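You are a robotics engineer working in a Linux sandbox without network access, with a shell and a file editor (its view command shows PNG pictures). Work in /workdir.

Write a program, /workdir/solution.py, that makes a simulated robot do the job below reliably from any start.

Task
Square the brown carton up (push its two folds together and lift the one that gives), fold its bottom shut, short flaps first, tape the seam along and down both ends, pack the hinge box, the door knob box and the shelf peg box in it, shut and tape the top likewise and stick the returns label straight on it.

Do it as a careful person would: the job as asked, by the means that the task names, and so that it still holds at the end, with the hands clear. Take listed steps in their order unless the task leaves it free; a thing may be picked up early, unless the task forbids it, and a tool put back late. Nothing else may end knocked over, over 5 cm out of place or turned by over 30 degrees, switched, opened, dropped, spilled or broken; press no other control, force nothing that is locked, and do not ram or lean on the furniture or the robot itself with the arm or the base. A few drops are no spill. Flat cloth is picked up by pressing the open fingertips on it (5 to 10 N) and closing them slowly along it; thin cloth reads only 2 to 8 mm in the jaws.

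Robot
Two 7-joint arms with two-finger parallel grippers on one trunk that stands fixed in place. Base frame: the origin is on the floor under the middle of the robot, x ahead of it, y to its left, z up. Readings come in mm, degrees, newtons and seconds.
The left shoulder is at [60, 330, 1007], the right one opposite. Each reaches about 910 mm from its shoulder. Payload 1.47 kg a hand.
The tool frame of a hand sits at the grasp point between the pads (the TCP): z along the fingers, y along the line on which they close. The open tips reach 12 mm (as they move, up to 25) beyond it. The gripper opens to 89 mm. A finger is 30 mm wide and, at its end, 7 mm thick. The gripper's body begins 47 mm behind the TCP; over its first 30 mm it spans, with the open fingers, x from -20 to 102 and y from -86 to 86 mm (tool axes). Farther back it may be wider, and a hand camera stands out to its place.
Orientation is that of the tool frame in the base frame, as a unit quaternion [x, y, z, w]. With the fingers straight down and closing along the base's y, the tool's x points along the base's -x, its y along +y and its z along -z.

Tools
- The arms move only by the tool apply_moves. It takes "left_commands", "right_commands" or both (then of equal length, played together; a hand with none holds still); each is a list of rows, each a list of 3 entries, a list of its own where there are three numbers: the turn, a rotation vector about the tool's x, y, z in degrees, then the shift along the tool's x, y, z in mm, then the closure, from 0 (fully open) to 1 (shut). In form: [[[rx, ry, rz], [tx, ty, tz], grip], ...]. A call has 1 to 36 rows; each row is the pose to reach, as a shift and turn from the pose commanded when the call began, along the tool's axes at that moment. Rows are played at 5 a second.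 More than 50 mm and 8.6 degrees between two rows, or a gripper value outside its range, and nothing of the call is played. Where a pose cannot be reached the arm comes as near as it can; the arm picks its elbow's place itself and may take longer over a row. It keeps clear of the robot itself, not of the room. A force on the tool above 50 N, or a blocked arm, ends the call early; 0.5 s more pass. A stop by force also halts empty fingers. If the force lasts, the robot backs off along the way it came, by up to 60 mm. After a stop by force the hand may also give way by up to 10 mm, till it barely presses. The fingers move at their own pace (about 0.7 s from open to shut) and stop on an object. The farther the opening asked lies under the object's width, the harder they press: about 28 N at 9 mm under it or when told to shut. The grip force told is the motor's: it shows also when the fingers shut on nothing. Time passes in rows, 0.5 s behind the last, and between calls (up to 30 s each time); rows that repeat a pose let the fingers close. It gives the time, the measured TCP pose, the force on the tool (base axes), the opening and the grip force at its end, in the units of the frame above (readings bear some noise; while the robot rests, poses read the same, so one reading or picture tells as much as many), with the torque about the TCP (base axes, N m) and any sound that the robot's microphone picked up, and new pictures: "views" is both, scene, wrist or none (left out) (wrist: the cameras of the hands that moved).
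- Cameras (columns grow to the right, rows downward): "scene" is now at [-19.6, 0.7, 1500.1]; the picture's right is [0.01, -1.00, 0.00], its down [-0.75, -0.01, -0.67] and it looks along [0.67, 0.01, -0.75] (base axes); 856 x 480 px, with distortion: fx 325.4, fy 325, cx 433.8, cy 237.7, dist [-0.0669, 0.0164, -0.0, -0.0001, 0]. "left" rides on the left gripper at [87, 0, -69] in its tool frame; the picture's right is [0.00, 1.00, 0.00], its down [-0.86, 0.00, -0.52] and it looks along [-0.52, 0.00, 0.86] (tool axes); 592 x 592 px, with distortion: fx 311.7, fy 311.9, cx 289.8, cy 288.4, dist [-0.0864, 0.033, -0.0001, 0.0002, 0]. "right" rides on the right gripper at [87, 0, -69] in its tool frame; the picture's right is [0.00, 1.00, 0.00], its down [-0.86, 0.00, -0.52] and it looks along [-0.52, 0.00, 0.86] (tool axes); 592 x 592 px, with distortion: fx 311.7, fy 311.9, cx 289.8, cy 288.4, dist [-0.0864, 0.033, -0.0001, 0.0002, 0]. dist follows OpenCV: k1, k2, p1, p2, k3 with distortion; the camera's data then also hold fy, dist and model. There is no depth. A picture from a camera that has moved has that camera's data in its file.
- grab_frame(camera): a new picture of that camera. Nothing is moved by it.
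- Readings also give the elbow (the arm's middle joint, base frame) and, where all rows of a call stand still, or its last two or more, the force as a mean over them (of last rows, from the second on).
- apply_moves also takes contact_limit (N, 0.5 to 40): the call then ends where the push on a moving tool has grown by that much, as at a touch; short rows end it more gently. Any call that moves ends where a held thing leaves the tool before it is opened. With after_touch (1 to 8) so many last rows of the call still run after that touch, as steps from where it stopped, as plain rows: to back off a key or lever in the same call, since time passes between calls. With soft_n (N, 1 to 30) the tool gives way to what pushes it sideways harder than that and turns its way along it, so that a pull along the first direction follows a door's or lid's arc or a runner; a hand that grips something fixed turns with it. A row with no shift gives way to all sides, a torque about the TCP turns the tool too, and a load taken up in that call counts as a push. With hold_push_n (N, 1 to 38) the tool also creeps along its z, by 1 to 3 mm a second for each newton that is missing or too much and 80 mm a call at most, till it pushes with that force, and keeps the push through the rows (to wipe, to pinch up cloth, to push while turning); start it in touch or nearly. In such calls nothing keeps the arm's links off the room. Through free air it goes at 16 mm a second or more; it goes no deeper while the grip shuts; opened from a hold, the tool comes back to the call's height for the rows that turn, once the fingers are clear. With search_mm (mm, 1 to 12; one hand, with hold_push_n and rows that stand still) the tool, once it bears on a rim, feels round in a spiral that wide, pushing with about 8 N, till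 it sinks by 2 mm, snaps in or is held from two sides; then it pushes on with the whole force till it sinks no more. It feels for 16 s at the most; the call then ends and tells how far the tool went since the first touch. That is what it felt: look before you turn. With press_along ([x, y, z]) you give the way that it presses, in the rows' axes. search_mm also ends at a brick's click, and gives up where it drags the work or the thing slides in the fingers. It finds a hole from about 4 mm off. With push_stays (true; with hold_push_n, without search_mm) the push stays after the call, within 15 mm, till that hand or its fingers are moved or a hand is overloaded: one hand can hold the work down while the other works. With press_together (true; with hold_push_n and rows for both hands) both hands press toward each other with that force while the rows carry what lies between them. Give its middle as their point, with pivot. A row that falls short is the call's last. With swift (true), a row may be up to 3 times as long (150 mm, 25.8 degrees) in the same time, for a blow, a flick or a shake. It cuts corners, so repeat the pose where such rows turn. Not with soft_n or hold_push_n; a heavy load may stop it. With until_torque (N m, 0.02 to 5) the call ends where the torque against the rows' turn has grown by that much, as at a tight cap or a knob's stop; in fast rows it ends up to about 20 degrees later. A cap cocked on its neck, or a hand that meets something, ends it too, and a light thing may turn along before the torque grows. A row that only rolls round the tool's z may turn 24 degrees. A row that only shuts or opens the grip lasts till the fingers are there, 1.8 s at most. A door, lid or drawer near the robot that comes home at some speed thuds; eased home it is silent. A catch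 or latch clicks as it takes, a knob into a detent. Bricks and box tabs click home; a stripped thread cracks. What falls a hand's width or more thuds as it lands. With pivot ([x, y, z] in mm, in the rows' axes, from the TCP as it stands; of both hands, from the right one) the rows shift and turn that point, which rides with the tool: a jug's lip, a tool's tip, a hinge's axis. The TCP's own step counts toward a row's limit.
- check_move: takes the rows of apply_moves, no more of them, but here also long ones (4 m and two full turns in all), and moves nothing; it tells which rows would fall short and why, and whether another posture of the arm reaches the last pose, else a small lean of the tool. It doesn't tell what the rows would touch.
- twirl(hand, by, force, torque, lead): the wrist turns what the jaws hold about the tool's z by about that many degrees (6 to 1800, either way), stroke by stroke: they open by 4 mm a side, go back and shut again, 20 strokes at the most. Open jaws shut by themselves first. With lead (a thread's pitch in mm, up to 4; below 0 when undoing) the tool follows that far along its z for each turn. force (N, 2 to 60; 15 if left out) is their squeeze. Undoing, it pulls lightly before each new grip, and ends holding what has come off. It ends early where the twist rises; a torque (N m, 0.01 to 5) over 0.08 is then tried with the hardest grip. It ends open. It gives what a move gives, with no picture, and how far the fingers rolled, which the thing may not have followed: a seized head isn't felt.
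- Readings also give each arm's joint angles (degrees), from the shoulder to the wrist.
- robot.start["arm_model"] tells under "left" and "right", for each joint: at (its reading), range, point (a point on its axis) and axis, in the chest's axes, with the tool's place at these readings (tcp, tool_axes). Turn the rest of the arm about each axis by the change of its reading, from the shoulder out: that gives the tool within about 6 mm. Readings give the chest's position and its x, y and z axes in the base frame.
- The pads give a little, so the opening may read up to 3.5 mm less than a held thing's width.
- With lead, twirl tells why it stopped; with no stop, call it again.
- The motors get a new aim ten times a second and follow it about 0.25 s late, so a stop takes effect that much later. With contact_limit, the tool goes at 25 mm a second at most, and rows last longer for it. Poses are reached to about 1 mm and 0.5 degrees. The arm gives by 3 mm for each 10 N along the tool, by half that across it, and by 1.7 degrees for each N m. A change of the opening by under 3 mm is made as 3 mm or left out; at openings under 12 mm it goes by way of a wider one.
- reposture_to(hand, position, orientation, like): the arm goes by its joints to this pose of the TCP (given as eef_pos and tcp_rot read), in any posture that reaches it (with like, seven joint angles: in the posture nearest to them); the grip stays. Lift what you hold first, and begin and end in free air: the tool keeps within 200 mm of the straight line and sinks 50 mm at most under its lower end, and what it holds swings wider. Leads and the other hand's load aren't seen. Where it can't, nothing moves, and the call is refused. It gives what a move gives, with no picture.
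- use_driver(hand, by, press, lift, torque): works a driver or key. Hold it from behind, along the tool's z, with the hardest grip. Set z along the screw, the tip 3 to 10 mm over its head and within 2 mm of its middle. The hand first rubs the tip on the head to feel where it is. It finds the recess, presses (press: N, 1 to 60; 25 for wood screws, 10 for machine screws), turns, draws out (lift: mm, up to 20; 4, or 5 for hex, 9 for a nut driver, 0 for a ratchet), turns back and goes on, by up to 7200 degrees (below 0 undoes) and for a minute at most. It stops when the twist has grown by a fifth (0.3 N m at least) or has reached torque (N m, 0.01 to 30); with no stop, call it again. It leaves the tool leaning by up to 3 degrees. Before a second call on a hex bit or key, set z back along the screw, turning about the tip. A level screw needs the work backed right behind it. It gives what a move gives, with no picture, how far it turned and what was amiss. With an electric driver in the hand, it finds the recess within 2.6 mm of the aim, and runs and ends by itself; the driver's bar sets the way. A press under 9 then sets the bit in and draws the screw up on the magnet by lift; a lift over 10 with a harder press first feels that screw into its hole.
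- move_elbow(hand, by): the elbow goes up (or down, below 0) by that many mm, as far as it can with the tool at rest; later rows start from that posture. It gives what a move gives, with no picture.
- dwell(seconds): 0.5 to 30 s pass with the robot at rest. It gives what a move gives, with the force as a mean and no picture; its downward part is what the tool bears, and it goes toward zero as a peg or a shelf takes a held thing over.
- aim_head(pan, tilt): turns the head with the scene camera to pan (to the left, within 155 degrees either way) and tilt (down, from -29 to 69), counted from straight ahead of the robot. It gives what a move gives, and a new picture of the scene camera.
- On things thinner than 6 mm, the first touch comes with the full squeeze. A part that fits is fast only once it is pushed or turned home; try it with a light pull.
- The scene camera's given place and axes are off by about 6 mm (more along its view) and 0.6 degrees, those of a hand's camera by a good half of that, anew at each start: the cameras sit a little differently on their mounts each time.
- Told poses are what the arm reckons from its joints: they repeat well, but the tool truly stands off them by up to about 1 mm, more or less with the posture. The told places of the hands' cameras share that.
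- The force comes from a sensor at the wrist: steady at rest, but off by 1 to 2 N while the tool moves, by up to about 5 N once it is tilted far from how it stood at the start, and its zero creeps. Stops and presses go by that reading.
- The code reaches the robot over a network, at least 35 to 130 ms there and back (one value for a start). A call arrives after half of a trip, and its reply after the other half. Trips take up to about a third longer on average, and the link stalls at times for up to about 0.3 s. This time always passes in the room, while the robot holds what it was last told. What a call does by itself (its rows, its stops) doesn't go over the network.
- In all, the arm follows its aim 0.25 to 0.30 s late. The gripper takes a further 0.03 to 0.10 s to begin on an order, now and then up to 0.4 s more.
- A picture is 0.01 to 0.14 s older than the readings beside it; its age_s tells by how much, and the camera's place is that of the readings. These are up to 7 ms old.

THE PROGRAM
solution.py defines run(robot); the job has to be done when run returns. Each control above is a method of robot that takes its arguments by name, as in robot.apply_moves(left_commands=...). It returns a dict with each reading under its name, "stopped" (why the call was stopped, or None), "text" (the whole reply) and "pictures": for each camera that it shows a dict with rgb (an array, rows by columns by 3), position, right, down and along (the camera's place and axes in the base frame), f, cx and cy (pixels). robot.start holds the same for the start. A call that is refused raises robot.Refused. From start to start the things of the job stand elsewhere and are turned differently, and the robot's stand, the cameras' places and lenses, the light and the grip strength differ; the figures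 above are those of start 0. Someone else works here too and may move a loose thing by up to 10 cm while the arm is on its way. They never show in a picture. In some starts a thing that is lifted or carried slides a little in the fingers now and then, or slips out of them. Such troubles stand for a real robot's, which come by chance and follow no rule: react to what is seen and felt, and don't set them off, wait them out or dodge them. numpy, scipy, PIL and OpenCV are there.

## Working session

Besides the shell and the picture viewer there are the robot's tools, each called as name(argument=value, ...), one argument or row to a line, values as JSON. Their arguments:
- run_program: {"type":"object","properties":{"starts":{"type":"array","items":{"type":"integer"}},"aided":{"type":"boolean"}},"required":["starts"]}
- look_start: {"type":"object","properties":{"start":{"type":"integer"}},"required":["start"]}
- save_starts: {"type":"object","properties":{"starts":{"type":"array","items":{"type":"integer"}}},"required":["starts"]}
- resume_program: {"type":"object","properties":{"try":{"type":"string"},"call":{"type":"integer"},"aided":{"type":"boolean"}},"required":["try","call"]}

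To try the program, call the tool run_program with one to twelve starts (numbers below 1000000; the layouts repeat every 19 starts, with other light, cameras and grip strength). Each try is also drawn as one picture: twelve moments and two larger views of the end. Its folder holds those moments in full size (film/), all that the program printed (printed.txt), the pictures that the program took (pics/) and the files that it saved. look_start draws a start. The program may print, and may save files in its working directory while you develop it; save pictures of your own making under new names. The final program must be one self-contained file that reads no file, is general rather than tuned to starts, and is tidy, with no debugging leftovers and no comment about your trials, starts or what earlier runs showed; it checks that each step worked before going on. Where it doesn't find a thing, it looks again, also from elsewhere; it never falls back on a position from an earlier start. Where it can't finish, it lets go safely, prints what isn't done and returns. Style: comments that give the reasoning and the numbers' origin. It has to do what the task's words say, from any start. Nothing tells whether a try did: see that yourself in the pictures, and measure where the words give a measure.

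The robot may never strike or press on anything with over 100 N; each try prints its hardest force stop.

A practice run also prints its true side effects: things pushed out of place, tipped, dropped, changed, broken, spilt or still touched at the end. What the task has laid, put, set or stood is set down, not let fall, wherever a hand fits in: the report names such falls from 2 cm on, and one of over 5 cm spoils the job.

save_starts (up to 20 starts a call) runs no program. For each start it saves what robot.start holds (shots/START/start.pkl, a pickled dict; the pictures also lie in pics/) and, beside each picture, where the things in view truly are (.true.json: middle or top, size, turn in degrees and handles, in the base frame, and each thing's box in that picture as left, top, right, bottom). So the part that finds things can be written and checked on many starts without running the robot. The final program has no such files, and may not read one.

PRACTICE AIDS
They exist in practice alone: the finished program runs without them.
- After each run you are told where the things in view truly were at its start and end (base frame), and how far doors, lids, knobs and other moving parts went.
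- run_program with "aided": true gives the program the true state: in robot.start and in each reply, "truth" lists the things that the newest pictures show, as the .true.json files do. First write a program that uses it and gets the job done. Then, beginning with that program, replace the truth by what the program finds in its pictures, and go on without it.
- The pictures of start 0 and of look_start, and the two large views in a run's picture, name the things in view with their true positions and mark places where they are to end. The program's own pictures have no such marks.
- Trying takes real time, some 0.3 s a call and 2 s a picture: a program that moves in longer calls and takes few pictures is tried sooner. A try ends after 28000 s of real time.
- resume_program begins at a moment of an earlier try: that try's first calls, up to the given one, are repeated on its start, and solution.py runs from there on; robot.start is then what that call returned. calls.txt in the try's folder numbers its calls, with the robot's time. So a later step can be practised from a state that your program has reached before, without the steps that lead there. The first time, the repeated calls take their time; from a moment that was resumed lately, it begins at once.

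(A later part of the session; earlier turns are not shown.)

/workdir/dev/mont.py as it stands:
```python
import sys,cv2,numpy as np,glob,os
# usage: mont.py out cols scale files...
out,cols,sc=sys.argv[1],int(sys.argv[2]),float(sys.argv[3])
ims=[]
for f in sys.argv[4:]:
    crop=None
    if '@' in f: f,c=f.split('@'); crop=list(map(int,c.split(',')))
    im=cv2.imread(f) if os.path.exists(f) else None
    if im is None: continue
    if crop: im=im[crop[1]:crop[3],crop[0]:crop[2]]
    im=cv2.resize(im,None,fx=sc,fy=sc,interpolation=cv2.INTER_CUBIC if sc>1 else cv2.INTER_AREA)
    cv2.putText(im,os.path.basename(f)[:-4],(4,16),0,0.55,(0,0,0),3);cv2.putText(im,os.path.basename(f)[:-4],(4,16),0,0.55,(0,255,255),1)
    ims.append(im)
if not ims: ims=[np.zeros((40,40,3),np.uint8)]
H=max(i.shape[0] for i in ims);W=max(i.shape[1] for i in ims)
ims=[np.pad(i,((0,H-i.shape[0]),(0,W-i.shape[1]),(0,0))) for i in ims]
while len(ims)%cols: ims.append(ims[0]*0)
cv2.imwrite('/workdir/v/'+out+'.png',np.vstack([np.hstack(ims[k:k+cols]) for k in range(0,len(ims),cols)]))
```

View /workdir/v/a.png

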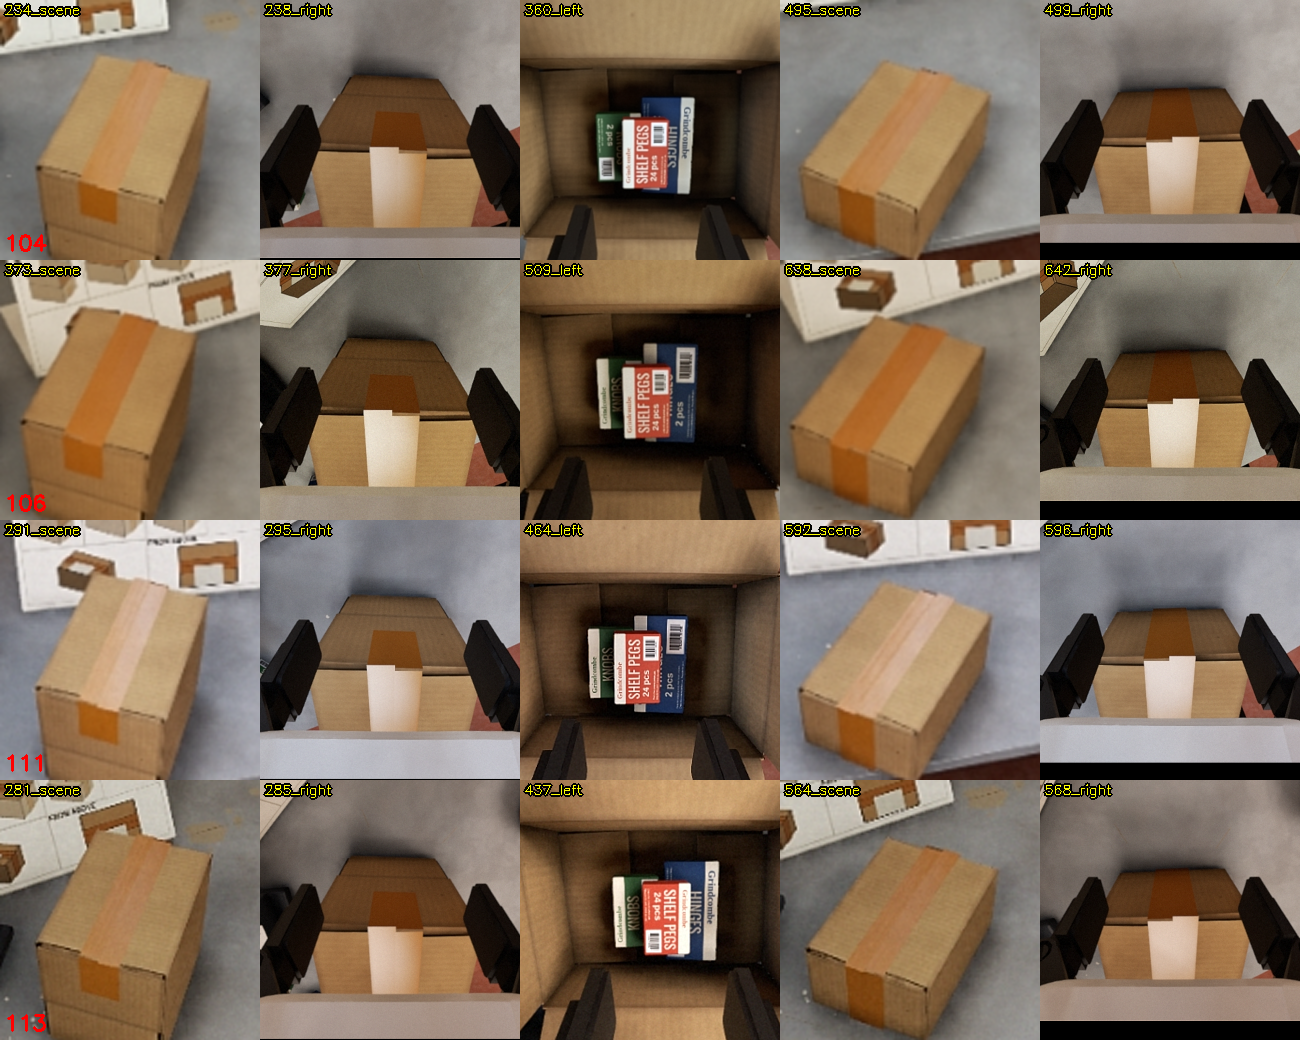

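View /workdir/v/b.png

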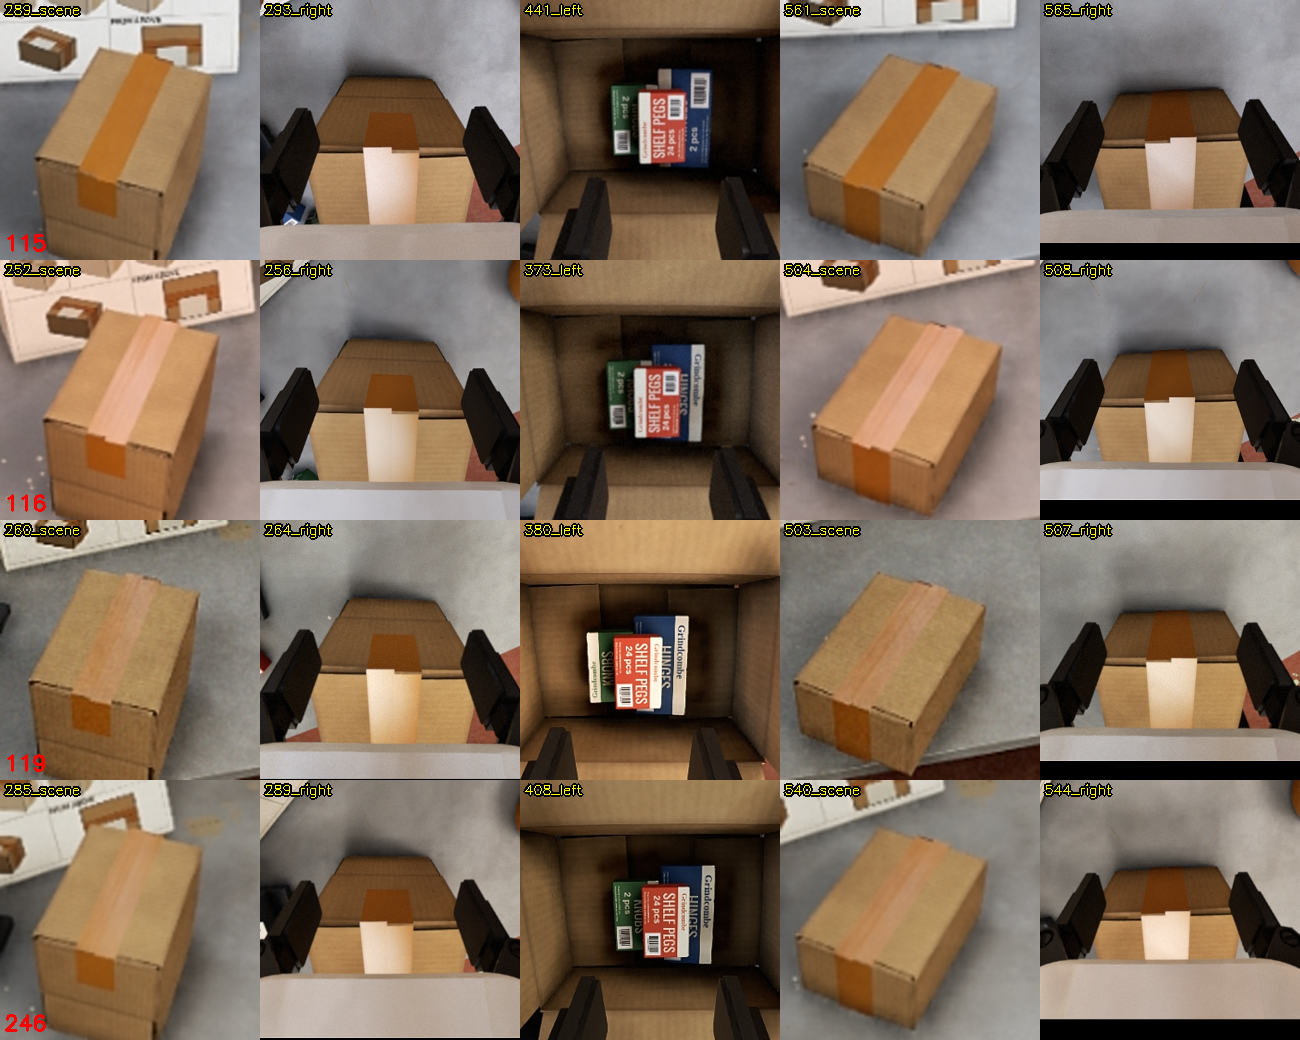

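View /workdir/v/c.png

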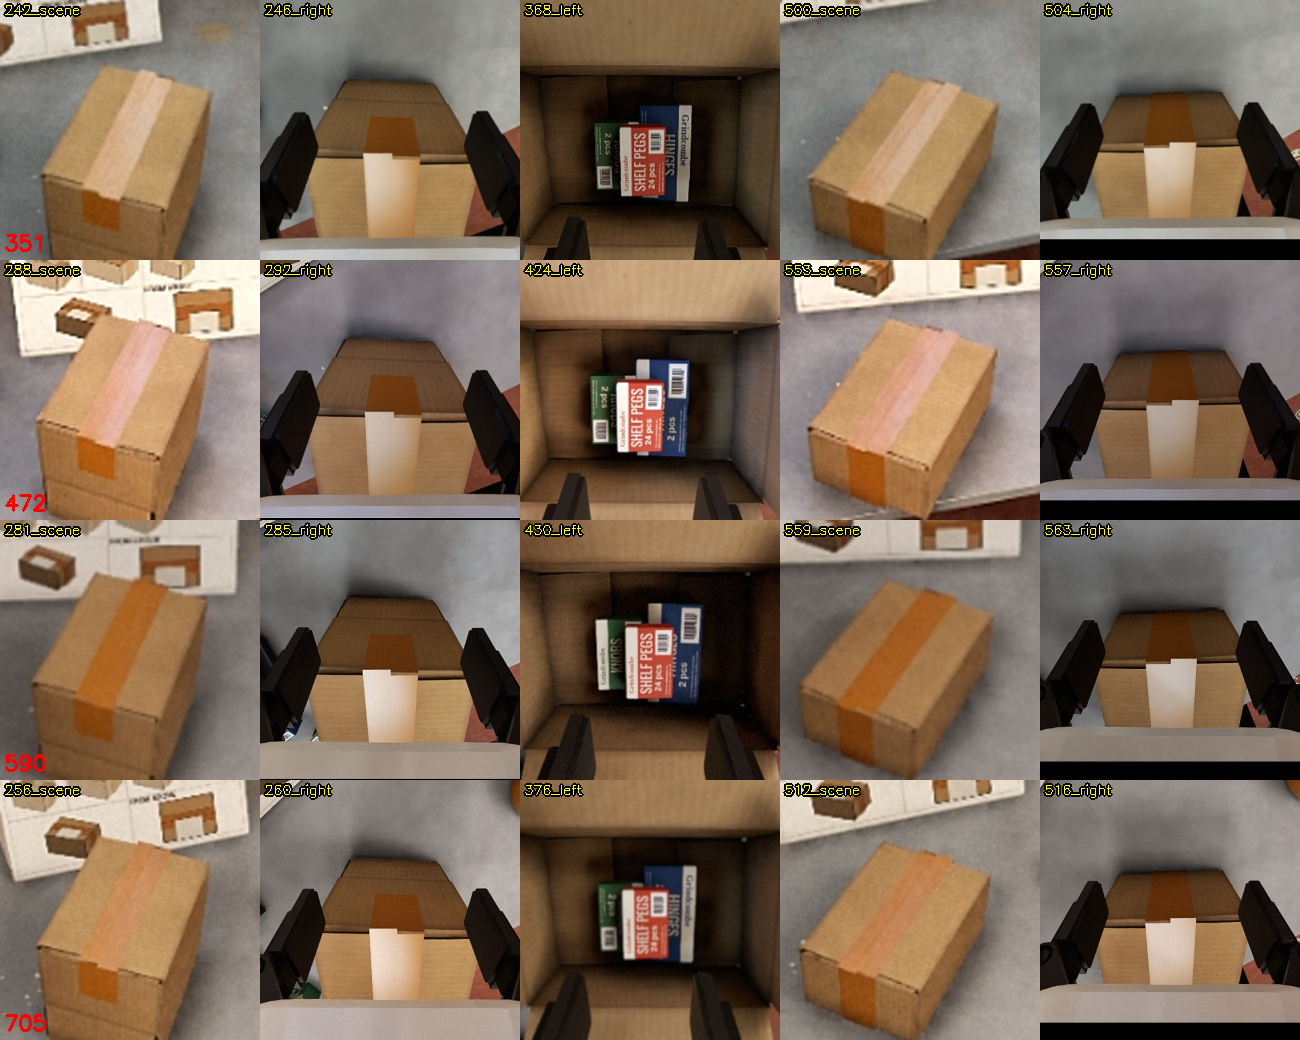

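View /workdir/v/d.png

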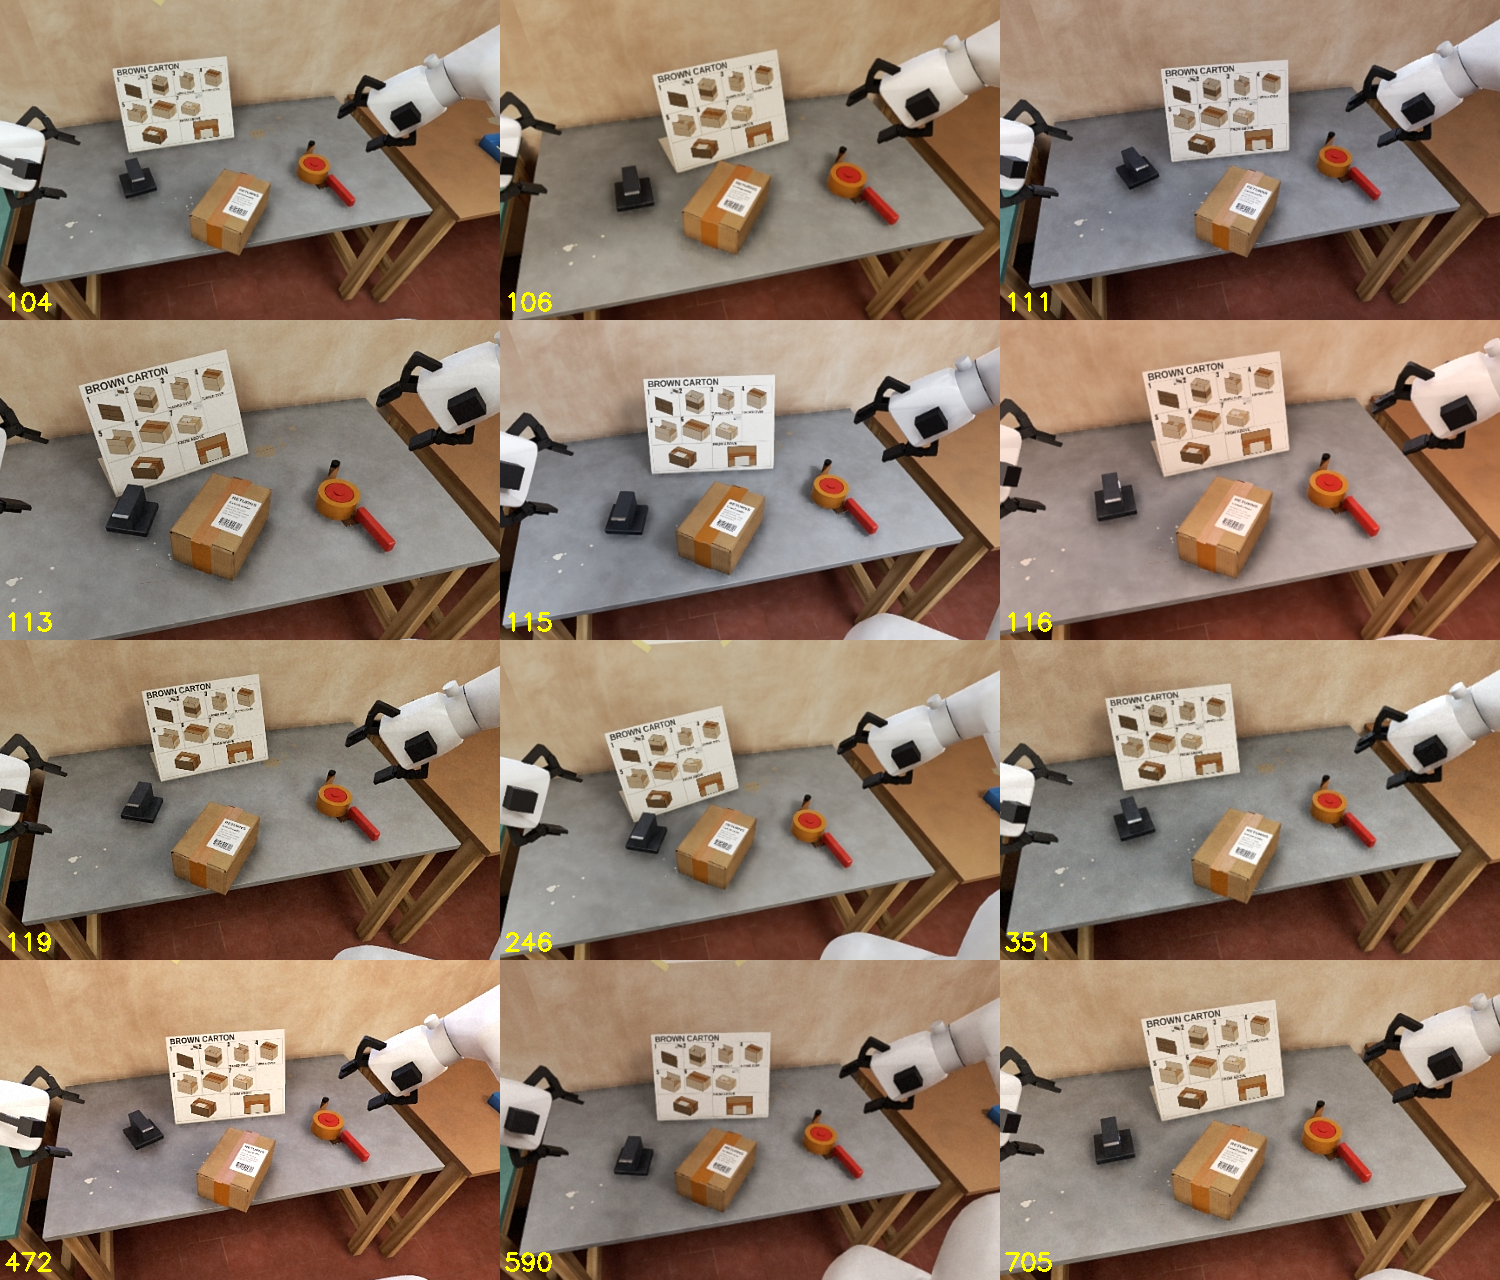

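```bash
cd /workdir; for s in 111 113 115; do echo $s; ls runs/085_start$s/pics | grep png | awk -F_ '$1>=350 && $1<=435' | tr '\n' ' '; echo; done; ls runs/085_start106/pics | grep png | awk -F_ '$1>=20 && $1<=170' | tr '\n' ' '; echo; ls runs/085_start115/film; md5sum solution.py runs/085_start705/solution.py runs/084_start101/solution.py
```

```text
111
350_left.png 351_right.png 352_scene.png 359_left.png 364_left.png 384_left.png 387_left.png 390_left.png 402_left.png 403_right.png 405_left.png 406_right.png 408_left.png 409_right.png 412_scene.png 419_left.png 422_left.png 425_left.png 430_left.png 431_right.png 432_scene.png 
113
353_left.png 358_left.png 361_left.png 364_left.png 377_left.png 378_right.png 380_left.png 381_right.png 383_left.png 384_right.png 387_scene.png 392_left.png 395_left.png 398_left.png 403_left.png 404_right.png 405_scene.png 412_left.png 417_left.png 420_left.png 423_left.png 428_left.png 429_right.png 430_scene.png 
115
352_left.png 353_right.png 354_scene.png 361_left.png 366_left.png 369_left.png 374_left.png 377_left.png 380_left.png 385_left.png 386_right.png 387_scene.png 394_left.png 401_left.png 421_left.png 424_left.png 427_left.png 432_left.png 433_right.png 434_scene.png 
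020_right.png 023_left.png 024_right.png 027_scene.png 031_left.png 034_left.png 038_left.png 050_left.png 054_left.png 058_left.png 061_left.png 074_left.png 084_left.png 087_left.png 091_left.png 103_left.png 104_right.png 106_left.png 107_right.png 110_left.png 111_right.png 114_scene.png 118_left.png 121_left.png 124_left.png 136_left.png 140_left.png 141_right.png 142_scene.png 156_left.png 157_right.png 158_scene.png 
00_0s.png
01_45s.png
02_86s.png
03_140s.png
04_211s.png
05_306s.png
06_489s.png
07_562s.png
08_671s.png
09_811s.png
10_944s.png
11_1040s.png
896b79c447fef913ec87245f1f0f1603  solution.py
896b79c447fef913ec87245f1f0f1603  runs/085_start705/solution.py
896b79c447fef913ec87245f1f0f1603  runs/084_start101/solution.py
```

```bash
cd /workdir/runs; python3 ../dev/mont.py a 5 0.5 085_start111/pics/{384,390,402,419,425}_left.png 085_start113/pics/{358,361,364,377,395}_left.png 085_start115/pics/{366,369,374,401,421}_left.png 085_start106/pics/{084,087,091,103,121}_left.png; python3 ../dev/mont.py b 3 1.3 085_start115/pics/{354,387,434}_scene.png@200,60,560,330 085_start590/pics/*_scene.png@200,60,560,330 >/dev/null; ls 085_start590/pics | grep scene.png | tr '\n' ' '; python3 ../dev/mont.py b 3 1.3 085_start115/pics/{354,387,434}_scene.png@200,60,560,330
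```

```text
000_scene.png 001_scene.png 017_scene.png 052_scene.png 069_scene.png 107_scene.png 133_scene.png 148_scene.png 162_scene.png 185_scene.png 209_scene.png 281_scene.png 301_scene.png 312_scene.png 323_scene.png 345_scene.png 379_scene.png 423_scene.png 448_scene.png 470_scene.png 488_scene.png 559_scene.png 572_scene.png 591_scene.png 612_scene.png 
```

View /workdir/v/a.png

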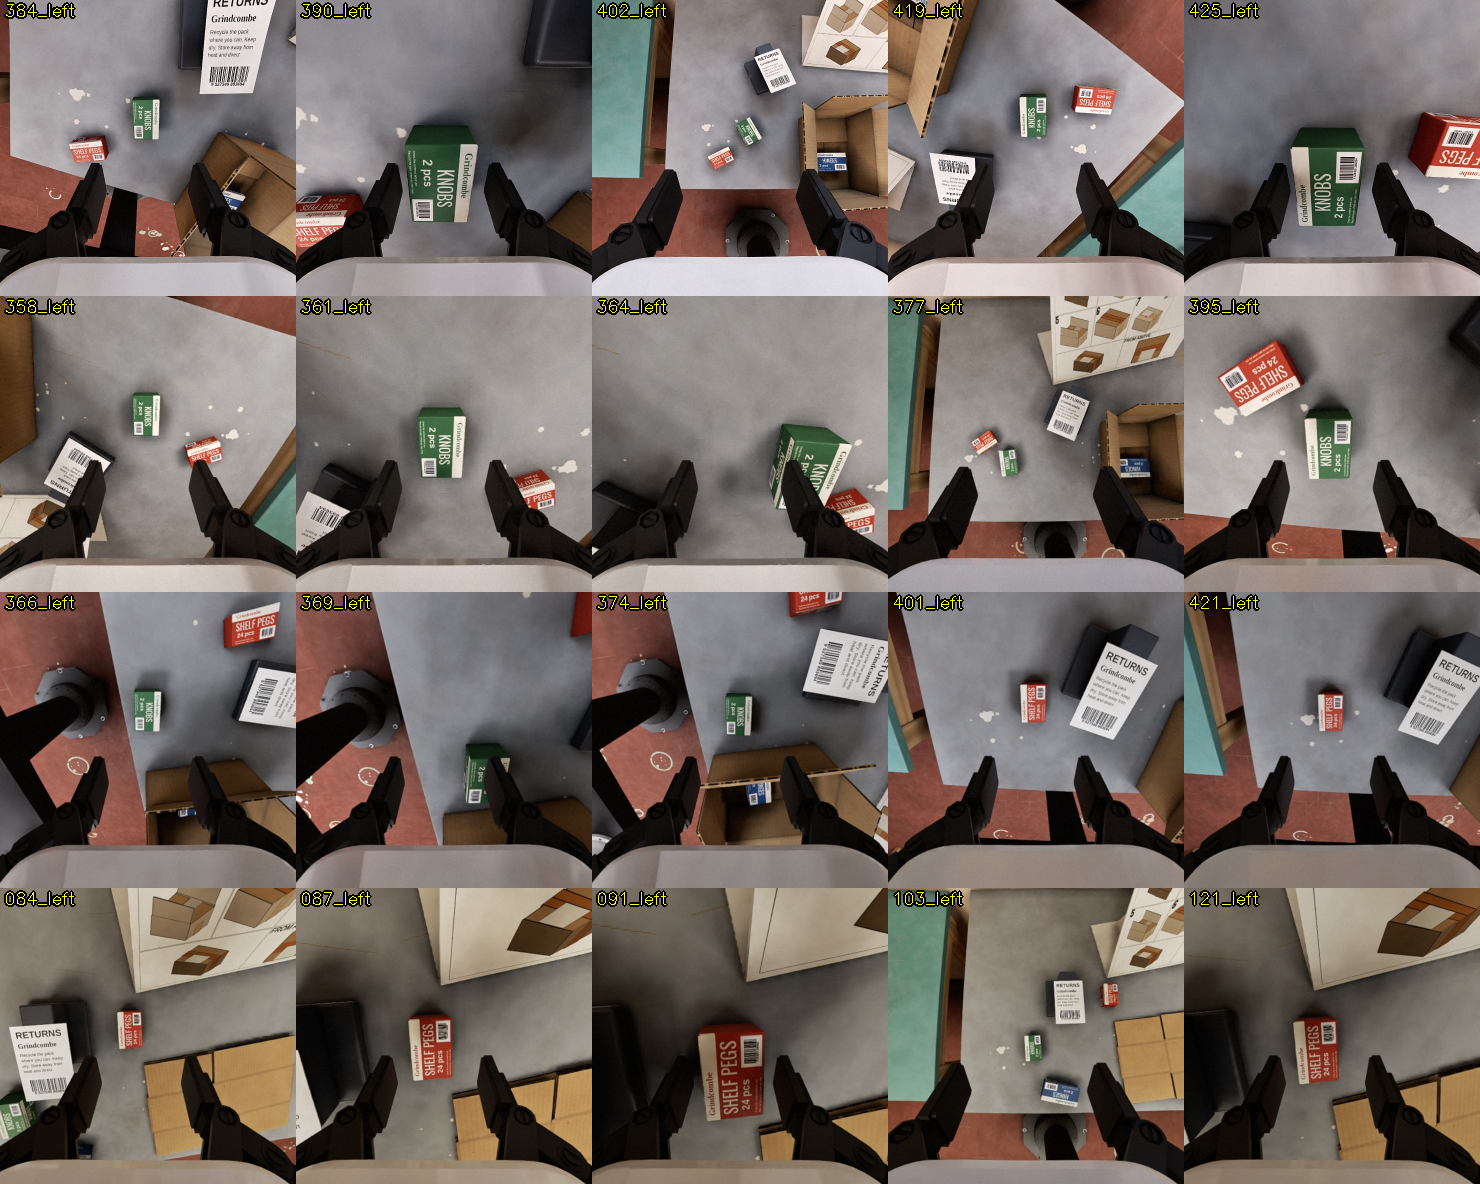

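View /workdir/v/b.png

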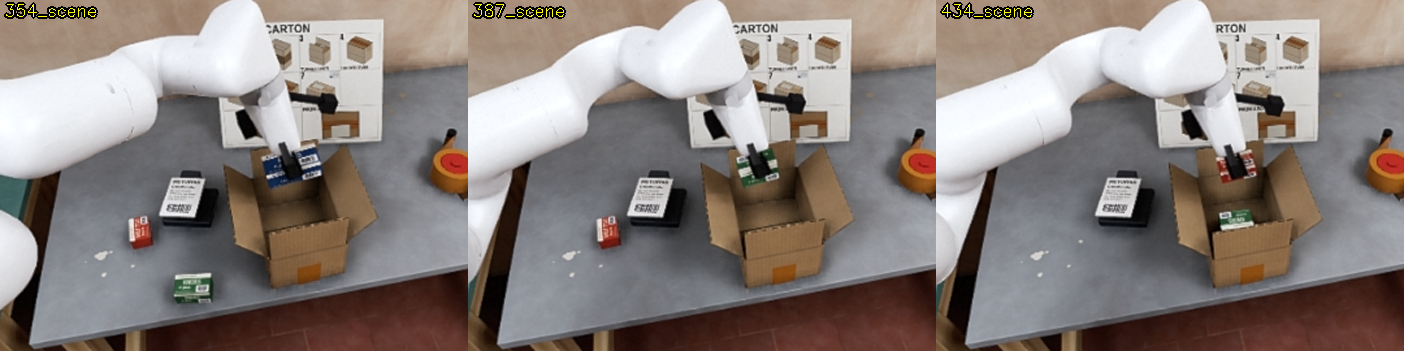

